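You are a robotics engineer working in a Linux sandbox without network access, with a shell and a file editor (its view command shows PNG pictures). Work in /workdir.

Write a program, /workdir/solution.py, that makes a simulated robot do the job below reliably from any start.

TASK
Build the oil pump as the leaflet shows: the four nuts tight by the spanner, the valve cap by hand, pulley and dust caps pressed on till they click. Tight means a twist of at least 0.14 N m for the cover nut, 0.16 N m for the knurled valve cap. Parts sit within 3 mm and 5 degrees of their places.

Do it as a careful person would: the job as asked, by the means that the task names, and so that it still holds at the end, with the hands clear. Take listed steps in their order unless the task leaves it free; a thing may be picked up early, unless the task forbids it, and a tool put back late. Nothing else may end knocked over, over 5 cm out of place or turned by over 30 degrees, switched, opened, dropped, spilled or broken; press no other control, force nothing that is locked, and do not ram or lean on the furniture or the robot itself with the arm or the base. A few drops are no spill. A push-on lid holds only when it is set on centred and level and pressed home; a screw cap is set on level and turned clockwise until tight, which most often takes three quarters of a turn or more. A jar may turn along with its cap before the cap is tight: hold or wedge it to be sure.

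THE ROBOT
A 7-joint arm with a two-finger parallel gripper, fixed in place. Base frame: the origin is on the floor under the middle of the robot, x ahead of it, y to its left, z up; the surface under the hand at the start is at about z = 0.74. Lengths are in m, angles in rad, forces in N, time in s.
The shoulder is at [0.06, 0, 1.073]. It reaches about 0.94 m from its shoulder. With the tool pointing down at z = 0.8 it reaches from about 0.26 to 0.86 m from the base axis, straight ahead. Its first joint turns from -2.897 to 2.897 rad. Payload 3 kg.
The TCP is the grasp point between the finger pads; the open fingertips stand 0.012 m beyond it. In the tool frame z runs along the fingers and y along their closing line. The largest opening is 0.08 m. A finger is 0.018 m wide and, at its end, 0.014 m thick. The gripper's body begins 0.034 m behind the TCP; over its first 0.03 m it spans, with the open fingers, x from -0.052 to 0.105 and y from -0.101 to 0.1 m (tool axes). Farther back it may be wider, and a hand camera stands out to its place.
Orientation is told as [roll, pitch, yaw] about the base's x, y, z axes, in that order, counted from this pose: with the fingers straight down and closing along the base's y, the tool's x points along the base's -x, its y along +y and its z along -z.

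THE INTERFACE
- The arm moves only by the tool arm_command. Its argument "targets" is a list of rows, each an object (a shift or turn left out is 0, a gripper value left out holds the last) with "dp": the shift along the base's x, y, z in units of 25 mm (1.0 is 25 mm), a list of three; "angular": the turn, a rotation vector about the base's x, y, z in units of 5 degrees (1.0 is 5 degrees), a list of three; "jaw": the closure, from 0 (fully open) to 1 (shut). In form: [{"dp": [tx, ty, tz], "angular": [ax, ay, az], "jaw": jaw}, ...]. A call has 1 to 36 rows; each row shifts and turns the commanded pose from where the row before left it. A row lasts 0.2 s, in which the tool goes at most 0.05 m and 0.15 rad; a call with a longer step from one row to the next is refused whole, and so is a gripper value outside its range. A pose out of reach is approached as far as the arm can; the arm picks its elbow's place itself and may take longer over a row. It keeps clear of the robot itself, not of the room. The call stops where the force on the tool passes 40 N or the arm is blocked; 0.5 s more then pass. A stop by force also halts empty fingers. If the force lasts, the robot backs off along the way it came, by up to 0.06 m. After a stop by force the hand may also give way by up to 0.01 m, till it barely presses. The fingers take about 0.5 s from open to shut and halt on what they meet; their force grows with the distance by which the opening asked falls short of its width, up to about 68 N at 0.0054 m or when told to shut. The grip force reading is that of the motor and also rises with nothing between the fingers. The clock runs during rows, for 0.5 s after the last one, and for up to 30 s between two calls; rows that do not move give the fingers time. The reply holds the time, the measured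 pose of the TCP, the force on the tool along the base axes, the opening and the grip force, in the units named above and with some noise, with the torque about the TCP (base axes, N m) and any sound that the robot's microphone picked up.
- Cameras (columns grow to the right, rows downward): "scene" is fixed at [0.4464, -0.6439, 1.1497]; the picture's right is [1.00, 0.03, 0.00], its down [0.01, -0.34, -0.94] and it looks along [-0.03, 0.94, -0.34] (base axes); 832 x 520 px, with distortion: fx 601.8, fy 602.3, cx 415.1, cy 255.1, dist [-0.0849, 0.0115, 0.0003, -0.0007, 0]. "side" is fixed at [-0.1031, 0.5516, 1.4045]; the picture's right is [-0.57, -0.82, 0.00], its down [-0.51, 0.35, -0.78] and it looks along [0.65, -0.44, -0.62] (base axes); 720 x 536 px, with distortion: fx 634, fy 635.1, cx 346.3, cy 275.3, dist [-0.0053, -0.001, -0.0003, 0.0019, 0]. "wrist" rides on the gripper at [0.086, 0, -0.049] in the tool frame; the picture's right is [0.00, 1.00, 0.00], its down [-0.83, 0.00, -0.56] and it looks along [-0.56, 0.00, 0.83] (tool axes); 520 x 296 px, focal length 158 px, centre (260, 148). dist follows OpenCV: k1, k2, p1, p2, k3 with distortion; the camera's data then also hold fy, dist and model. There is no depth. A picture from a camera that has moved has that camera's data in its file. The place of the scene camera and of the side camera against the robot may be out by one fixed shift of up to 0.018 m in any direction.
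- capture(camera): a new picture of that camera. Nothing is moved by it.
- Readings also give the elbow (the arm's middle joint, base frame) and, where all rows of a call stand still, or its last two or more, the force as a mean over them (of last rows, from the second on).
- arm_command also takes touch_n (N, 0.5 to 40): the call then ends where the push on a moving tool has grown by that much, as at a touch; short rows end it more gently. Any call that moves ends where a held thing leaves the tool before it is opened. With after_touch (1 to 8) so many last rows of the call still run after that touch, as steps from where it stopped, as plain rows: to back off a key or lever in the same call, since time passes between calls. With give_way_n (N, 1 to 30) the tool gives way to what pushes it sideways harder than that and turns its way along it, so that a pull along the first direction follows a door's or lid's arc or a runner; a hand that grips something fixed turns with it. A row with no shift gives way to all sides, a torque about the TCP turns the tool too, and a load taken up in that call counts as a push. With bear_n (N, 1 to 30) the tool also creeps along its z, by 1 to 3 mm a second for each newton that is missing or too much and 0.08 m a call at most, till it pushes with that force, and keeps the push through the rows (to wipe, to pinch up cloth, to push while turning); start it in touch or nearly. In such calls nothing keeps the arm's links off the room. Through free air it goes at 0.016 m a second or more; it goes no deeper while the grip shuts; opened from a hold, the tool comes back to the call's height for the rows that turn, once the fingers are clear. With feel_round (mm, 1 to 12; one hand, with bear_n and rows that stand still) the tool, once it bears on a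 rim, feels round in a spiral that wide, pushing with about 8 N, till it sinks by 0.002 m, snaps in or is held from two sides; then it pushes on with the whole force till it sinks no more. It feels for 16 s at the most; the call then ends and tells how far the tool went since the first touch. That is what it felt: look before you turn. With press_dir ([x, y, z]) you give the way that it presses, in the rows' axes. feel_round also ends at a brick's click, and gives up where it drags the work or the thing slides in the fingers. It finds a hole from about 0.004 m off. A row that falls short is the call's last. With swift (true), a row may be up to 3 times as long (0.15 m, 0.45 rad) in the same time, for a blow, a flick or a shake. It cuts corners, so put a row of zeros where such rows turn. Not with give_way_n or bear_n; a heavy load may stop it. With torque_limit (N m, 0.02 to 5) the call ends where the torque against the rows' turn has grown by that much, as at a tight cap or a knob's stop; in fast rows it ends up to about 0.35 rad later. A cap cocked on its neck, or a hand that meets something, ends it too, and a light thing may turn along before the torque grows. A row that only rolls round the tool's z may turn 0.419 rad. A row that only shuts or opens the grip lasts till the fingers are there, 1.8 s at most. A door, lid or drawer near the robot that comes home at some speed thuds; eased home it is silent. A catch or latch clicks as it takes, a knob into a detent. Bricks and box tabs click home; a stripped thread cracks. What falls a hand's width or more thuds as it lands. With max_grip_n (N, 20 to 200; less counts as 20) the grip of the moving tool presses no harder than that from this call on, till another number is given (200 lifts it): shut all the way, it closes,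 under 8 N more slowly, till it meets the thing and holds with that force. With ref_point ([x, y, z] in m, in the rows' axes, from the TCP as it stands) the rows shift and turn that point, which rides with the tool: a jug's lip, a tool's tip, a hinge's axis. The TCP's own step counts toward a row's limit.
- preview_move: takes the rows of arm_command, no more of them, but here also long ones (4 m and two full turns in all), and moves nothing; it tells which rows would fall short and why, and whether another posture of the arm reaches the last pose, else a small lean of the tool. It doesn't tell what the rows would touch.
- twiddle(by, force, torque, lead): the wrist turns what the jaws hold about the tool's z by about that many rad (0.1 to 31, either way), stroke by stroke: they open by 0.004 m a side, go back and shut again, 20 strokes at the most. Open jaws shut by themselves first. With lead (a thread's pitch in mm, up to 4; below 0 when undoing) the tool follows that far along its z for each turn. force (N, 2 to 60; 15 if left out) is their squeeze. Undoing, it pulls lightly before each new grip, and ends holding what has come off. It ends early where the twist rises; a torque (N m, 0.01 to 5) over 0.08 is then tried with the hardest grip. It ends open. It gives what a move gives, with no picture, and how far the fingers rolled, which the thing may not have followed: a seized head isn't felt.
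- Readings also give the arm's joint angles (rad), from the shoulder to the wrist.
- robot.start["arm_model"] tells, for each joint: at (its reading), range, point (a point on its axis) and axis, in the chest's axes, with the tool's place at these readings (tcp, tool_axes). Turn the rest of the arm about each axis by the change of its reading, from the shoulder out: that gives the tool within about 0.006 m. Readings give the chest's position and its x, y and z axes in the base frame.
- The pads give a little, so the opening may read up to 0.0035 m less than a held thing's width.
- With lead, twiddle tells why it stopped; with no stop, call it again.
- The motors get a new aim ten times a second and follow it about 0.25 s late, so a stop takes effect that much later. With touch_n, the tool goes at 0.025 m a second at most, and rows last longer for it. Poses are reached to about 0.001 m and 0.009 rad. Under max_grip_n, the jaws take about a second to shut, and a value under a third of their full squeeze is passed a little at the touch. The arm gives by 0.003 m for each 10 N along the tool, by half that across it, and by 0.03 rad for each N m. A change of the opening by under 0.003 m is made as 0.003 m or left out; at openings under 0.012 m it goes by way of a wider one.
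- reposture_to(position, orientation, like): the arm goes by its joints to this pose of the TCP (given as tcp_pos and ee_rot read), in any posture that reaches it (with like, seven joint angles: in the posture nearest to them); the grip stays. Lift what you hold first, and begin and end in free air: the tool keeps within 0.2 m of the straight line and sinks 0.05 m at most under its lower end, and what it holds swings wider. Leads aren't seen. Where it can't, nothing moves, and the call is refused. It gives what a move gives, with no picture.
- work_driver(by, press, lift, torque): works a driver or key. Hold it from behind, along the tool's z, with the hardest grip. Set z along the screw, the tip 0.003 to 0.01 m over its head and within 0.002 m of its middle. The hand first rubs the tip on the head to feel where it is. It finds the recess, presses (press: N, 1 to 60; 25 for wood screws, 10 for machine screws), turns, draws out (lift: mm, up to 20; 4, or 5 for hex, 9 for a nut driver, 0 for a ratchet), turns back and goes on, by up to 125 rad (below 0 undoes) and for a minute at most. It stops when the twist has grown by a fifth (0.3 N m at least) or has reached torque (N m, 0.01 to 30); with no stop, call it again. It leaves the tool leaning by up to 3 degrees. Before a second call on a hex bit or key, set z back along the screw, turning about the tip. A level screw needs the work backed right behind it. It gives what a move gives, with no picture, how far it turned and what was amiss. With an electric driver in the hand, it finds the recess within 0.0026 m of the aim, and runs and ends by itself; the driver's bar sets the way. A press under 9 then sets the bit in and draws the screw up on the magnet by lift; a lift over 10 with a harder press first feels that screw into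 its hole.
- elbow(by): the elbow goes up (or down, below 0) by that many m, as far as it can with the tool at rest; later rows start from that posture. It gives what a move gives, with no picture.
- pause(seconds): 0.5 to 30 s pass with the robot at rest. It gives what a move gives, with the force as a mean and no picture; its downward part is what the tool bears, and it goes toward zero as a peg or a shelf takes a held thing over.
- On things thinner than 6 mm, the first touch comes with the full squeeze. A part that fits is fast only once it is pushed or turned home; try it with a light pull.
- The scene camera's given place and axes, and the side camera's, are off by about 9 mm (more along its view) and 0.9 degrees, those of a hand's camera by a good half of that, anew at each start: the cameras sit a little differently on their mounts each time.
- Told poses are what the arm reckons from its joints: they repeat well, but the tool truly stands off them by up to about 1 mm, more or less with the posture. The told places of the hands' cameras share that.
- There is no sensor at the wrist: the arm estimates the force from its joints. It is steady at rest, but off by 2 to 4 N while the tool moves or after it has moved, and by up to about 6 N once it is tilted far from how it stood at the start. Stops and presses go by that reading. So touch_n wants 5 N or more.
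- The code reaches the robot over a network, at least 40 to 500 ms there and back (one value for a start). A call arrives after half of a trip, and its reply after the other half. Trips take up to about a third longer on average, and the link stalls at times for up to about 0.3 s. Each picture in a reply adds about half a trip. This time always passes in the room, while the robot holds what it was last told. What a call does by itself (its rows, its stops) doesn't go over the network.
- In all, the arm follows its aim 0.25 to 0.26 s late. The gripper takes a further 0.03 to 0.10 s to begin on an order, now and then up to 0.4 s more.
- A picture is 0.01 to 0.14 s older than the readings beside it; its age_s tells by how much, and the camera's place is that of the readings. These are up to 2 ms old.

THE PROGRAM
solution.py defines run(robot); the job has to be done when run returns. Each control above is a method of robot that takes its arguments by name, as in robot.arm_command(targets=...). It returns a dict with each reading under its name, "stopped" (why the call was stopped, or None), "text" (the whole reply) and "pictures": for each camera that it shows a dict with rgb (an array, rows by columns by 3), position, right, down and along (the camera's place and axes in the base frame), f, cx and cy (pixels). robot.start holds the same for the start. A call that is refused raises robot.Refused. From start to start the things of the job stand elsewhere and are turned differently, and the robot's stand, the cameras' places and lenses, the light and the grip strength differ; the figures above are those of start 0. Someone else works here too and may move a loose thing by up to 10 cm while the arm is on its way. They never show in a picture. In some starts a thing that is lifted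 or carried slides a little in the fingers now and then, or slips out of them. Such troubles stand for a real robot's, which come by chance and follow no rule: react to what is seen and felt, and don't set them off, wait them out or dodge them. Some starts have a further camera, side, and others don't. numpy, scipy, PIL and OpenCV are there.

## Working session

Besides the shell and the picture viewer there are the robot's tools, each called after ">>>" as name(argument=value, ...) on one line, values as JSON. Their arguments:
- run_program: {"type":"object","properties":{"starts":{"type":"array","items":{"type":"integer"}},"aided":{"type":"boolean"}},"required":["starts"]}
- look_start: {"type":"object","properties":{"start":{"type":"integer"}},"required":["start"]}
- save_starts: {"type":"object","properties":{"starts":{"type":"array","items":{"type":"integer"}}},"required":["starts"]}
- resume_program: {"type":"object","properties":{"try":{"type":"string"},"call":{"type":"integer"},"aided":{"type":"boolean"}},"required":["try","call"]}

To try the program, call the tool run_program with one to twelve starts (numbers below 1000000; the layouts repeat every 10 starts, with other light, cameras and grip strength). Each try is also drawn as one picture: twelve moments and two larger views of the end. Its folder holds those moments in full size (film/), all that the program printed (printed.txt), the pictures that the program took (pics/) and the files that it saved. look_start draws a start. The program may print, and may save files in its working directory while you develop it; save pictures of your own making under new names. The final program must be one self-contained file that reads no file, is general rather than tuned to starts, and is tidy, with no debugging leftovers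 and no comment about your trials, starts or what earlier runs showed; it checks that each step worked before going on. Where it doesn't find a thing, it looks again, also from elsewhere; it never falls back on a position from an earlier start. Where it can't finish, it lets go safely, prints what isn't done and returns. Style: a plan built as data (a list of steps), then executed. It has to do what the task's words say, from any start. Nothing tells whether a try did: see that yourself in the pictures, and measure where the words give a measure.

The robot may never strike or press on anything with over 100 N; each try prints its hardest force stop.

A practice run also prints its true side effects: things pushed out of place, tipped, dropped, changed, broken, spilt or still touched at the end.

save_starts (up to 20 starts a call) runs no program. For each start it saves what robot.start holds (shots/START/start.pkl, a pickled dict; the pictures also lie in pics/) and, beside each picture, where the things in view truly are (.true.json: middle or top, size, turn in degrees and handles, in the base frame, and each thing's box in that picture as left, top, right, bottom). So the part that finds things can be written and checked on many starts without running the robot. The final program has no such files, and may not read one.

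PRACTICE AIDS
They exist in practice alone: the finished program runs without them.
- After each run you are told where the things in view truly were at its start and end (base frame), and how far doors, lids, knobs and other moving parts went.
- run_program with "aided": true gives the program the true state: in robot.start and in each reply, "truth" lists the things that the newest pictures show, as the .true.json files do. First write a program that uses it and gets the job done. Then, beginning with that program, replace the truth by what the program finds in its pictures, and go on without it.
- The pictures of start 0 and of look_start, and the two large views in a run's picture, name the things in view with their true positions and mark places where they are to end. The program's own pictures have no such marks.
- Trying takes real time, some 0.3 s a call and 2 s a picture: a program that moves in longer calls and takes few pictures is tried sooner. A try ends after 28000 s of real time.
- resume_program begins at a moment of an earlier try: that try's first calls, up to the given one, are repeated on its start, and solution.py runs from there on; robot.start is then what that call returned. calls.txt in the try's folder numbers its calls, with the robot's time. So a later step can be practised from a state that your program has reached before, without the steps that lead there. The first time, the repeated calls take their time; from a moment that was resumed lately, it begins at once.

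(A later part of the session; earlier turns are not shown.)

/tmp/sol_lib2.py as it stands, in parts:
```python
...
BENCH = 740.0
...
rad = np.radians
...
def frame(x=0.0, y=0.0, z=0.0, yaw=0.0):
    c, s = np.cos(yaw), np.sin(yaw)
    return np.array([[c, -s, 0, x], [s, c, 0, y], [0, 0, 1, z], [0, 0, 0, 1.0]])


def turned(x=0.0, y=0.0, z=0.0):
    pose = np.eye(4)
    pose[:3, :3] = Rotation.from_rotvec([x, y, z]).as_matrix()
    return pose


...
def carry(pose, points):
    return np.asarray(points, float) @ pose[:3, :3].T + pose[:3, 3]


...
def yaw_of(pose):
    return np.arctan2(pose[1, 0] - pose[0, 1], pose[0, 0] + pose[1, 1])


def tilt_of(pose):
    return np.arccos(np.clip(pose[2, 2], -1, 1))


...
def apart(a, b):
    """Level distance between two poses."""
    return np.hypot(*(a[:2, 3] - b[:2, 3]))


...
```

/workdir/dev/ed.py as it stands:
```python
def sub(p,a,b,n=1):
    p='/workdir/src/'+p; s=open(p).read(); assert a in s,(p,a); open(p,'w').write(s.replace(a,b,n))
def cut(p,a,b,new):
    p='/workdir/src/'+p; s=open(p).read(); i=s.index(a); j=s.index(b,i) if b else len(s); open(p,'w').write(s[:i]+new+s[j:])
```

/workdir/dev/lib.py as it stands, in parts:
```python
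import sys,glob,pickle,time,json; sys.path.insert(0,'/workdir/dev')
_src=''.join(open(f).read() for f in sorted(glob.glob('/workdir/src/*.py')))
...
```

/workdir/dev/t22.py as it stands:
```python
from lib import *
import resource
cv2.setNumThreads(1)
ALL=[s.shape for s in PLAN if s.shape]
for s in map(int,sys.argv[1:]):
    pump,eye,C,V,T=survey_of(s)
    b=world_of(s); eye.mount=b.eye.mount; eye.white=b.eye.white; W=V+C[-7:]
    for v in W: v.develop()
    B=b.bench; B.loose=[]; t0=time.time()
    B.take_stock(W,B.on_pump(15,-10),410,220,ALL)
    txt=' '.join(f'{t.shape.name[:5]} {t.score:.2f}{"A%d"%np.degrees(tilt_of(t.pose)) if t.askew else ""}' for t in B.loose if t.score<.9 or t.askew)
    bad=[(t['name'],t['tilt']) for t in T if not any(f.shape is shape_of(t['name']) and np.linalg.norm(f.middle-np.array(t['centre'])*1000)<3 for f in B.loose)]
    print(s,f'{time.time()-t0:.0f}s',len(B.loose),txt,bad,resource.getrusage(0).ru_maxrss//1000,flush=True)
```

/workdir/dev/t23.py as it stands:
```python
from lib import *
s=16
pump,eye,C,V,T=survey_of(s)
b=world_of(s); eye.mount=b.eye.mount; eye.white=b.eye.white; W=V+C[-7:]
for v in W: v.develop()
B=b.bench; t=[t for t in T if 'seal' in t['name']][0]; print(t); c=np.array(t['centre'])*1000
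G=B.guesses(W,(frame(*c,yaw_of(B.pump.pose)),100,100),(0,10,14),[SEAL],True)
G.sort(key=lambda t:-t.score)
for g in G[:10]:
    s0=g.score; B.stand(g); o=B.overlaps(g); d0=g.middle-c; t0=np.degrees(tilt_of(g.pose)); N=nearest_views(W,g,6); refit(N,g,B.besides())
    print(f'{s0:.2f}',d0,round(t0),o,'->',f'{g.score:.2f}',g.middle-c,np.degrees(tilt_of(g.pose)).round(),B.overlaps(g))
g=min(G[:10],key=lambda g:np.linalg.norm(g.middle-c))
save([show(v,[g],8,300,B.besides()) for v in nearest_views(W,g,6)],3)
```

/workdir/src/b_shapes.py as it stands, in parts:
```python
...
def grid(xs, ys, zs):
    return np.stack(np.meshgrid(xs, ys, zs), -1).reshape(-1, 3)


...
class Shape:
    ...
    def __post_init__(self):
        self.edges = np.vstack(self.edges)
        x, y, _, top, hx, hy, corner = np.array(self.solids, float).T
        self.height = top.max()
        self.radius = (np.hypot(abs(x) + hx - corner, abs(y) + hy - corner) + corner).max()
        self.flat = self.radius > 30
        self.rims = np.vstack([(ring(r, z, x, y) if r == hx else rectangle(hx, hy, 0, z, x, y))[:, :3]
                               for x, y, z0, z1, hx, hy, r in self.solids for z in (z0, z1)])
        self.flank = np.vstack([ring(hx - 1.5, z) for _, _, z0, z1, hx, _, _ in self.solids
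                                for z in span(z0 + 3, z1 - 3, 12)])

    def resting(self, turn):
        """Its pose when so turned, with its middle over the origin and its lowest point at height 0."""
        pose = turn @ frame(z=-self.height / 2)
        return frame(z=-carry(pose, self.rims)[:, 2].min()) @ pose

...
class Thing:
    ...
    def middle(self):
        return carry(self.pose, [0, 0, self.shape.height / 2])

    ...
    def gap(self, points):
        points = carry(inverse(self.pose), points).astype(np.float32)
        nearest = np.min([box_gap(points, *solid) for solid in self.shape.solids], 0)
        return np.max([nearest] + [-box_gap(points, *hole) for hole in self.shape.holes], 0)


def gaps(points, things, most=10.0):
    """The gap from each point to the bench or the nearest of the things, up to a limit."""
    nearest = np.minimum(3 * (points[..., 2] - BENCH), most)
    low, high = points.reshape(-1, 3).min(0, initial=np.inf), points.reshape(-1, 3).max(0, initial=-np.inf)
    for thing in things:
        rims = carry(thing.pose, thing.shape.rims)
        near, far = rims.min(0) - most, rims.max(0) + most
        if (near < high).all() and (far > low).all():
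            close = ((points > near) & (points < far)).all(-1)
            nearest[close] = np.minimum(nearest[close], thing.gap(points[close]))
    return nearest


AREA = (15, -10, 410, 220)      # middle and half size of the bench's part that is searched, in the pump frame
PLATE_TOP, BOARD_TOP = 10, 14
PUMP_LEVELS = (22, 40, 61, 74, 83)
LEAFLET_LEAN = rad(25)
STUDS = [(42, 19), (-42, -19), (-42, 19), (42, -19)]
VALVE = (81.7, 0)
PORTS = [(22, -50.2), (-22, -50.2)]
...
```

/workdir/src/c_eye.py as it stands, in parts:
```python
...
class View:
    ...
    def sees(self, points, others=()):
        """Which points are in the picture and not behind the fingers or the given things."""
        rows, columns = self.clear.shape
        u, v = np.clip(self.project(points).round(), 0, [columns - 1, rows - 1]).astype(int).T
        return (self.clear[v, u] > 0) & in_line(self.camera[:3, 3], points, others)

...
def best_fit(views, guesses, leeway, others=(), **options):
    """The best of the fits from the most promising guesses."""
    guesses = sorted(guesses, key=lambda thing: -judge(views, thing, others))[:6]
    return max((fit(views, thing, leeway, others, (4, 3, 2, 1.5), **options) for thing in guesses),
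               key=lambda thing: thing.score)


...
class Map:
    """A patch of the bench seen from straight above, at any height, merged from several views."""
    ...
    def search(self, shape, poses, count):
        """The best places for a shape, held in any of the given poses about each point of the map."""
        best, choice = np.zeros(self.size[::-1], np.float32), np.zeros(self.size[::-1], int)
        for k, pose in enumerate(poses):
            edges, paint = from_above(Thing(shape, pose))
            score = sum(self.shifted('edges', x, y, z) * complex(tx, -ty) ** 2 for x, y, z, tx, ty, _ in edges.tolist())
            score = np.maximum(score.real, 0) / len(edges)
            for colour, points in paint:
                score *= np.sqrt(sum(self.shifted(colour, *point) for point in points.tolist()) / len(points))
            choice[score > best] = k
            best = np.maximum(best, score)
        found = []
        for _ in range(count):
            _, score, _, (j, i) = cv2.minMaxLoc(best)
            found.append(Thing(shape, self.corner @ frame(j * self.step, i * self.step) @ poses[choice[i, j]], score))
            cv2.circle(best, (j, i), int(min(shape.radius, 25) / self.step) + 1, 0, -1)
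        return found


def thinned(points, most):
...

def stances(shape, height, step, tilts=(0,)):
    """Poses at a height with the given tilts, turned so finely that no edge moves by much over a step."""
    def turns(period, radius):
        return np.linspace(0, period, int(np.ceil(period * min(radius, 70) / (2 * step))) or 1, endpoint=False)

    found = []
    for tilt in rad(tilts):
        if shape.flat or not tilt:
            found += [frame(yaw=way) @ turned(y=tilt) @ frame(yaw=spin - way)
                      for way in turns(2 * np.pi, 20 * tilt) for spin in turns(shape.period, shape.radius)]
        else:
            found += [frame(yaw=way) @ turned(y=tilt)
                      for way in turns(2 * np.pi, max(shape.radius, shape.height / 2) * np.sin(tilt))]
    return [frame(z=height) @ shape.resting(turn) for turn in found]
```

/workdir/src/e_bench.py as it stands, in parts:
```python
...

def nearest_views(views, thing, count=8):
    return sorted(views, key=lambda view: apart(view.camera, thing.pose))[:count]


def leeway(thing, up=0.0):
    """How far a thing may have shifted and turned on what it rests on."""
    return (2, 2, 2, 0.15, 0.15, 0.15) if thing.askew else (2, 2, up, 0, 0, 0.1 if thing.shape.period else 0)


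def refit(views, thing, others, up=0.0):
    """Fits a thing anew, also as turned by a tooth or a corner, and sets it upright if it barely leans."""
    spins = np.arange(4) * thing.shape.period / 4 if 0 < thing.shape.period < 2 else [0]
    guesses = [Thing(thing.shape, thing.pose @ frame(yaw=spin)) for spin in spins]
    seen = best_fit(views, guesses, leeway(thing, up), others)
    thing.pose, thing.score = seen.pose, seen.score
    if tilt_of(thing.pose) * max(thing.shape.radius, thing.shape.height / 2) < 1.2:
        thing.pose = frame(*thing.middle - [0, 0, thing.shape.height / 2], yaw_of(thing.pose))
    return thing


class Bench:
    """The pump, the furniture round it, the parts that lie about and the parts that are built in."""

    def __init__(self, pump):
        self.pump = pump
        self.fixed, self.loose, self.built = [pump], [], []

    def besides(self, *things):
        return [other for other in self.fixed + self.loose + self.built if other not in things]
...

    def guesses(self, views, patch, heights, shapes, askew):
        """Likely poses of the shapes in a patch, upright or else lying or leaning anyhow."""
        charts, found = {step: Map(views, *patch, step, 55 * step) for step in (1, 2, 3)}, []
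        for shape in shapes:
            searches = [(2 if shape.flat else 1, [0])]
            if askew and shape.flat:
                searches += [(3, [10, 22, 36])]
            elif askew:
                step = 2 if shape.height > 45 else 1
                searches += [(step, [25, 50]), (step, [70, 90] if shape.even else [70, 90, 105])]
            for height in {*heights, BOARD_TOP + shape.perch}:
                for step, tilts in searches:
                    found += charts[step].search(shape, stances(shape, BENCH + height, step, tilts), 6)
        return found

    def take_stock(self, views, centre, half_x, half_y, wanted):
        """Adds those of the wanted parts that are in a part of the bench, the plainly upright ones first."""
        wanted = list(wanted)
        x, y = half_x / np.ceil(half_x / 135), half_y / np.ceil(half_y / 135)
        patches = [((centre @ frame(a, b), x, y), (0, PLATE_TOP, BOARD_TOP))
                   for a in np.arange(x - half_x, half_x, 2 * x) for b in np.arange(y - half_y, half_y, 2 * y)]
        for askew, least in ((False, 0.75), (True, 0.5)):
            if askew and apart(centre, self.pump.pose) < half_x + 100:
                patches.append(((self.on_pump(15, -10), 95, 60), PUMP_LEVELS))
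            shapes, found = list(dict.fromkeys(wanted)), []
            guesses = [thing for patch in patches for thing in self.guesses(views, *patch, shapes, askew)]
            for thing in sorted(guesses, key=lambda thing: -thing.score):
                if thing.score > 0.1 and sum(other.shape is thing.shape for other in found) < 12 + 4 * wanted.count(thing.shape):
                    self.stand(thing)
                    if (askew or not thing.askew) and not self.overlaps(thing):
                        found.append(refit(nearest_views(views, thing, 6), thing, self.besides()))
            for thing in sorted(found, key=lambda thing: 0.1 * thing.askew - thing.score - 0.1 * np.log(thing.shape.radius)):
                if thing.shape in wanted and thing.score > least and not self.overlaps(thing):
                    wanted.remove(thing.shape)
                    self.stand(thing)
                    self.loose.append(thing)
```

View /workdir/v/a.png

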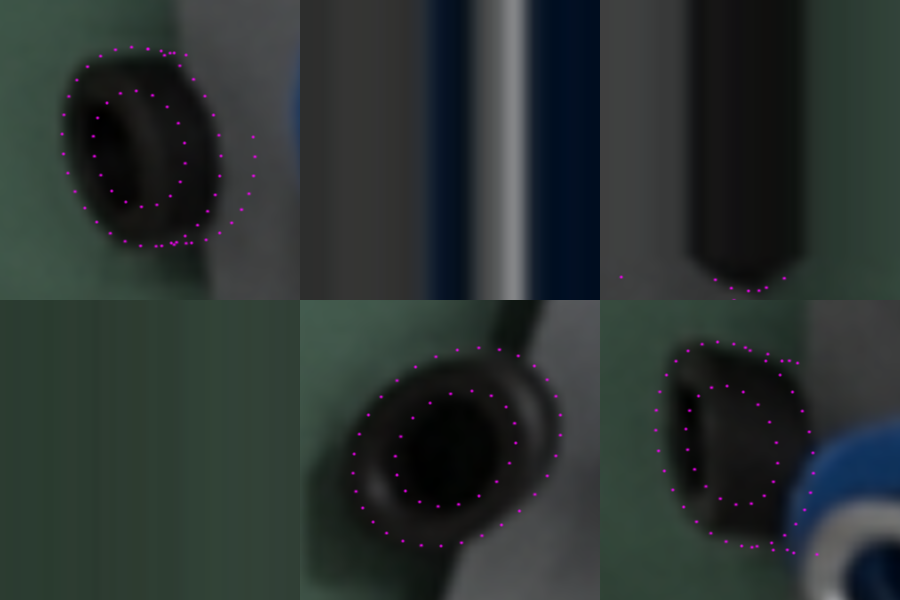

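```bash
cd /workdir && cat > /tmp/e3.py <<'E'
import sys; sys.path.insert(0,'/workdir/dev')
from ed import *
cut('b_shapes.py','def gaps(','AREA =','''def gaps(points, things, most=10.0):
    """The gap from each point to the bench or the nearest of the things, up to a limit."""
    nearest = np.minimum(3 * (points[..., 2] - BENCH), most)
    x, y, z = np.moveaxis(points, -1, 0).copy()
    if not x.size:
        return nearest
    west, east, south, north = x.min(), x.max(), y.min(), y.max()
    for thing in things:
        (a, b), reach = thing.pose[:2, 3].tolist(), thing.shape.radius + thing.shape.height + most
        if west - reach < a < east + reach and south - reach < b < north + reach:
            corners = carry(thing.pose, thing.shape.corners)
            low, high = corners.min(0) - most, corners.max(0) + most
            close = (x > low[0]) & (x < high[0]) & (y > low[1]) & (y < high[1]) & (z < high[2])
            if close.any():
                nearest[close] = np.minimum(nearest[close], thing.gap(points[close]))
    return nearest


''')
sub('b_shapes.py',"        self.flank =","        self.corners = grid(*np.c_[self.rims.min(0), self.rims.max(0)])\n        self.flank =")
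cut('e_bench.py','def nearest_views','def leeway','''def nearest_views(views, thing, count, others=()):
    seeing = [view for view in sorted(views, key=lambda view: apart(view.camera, thing.pose))[:3 * count]
              if view.sees(thing.middle[None], others)[0]]
    return seeing[:count] or views[:1]


''')
cut('e_bench.py','def refit','class Bench','''def refit(views, thing, others, up=0.0, spins=1):
    """Fits a thing anew, also as turned by parts of a tooth or corner, and sets it upright if it barely leans."""
    guesses = [Thing(thing.shape, thing.pose @ frame(yaw=k * thing.shape.period / spins))
               for k in range(spins if 0 < thing.shape.period < 2 else 1)]
    seen = best_fit(views, guesses, leeway(thing, up), others)
    thing.pose, thing.score = seen.pose, seen.score
    if tilt_of(thing.pose) * max(thing.shape.radius, thing.shape.height / 2) < 1.2:
        thing.pose = frame(*thing.middle - [0, 0, thing.shape.height / 2], yaw_of(thing.pose))
    return thing


''')
cut('e_bench.py','    def guesses(','        return found\n\n    def take_stock','''    def guesses(self, views, patch, heights, shapes, askew):
        """Likely poses of the shapes in a patch, upright or else lying or leaning anyhow."""
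        charts, found = {step: Map(views, *patch, step, 55 * step) for step in (1, 2, 3)}, []
        for shape in shapes:
            tilts = (0, 10, 22, 36) if shape.flat else (0, 25, 50, 70, 90, 105)[:6 - shape.even]
            for tilt in tilts if askew else [0]:
                chart = charts[1 + shape.flat + (tilt > 0 and (shape.flat or shape.height > 45))]
                for height in {*heights, BOARD_TOP + shape.perch}:
                    found += chart.search(shape, stances(shape, BENCH + height, chart.step, rad(tilt)), 6)
''')
sub('e_bench.py',"nearest_views(views, thing, 6), thing","nearest_views(views, thing, 5, [self.pump]), thing")
sub('e_bench.py',"< 12 + 4 * wanted.count(thing.shape)","< 30 * askew + 3 * wanted.count(thing.shape) + 5")
cut('c_eye.py','def stances',None,'''def stances(shape, height, step, tilt=0.0):
    """Poses with a tilt at a height, turned so finely that no edge moves by much over a step."""
    def turns(period, radius):
        return np.linspace(0, period, int(np.ceil(period * min(radius, 70) / (2 * step))) or 1, endpoint=False)

    if shape.flat or not tilt:
        found = [frame(yaw=way) @ turned(y=tilt) @ frame(yaw=spin - way)
                 for way in turns(2 * np.pi, 20 * tilt) for spin in turns(shape.period, shape.radius)]
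    else:
        found = [frame(yaw=way) @ turned(y=tilt)
                 for way in turns(2 * np.pi, max(shape.radius, shape.height / 2) * np.sin(tilt))]
    return [frame(z=height) @ shape.resting(turn) for turn in found]


''')
E
python3 /tmp/e3.py; sed -i 's/N=nearest_views(W,g,6)/N=nearest_views(W,g,5,[B.pump])/; s/for g in G\[:10\]:/for g in [g for g in G if np.linalg.norm(g.middle-c)<12][:14]:/; s/^g=min.*/g=max(G,key=lambda g:g.score)/; s/nearest_views(W,g,6)/nearest_views(W,g,6,[B.pump])/' dev/t23.py; python3 dev/t23.py;  python3 dev/t22.py 11
```

```text
{'name': 'shaft seal', 'centre': [0.474, 0.436, 0.751], 'size': [0.022, 0.022, 0.01], 'yaw': -117.0, 'tilt': 45, 'foot_top_z': [0.737, 0.764]}
0.25 [-1.41 -0.   -6.  ] 0 True -> 0.47 [-0.81  0.37 -6.  ] 0.0 True
0.25 [-1.41  1.41 -1.84] 25 True -> 0.55 [-2.03  1.46 -3.1 ] 21.0 True
0.25 [-1.41 -0.    0.6 ] 50 False -> 0.62 [-1.17  0.12  0.4 ] 45.0 False
0.14 [ 0.71 -2.12  0.99] 70 False -> 0.26 [-0.84 -1.06  1.94] 89.0 False
0.11 [-2.12  0.71 -0.06] 90 False -> 0.41 [-1.11  0.34 -0.37] 101.0 False
0.11 [-4.24 -0.    4.  ] 0 False -> 0.48 [-1.26  0.46 -0.42] 15.0 True
0.10 [-1.41 -1.41  8.16] 25 False -> 0.36 [-0.75 -0.55  2.32] 25.0 False
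11 23s 21 valve 0.90 short 0.78 [] 318
```

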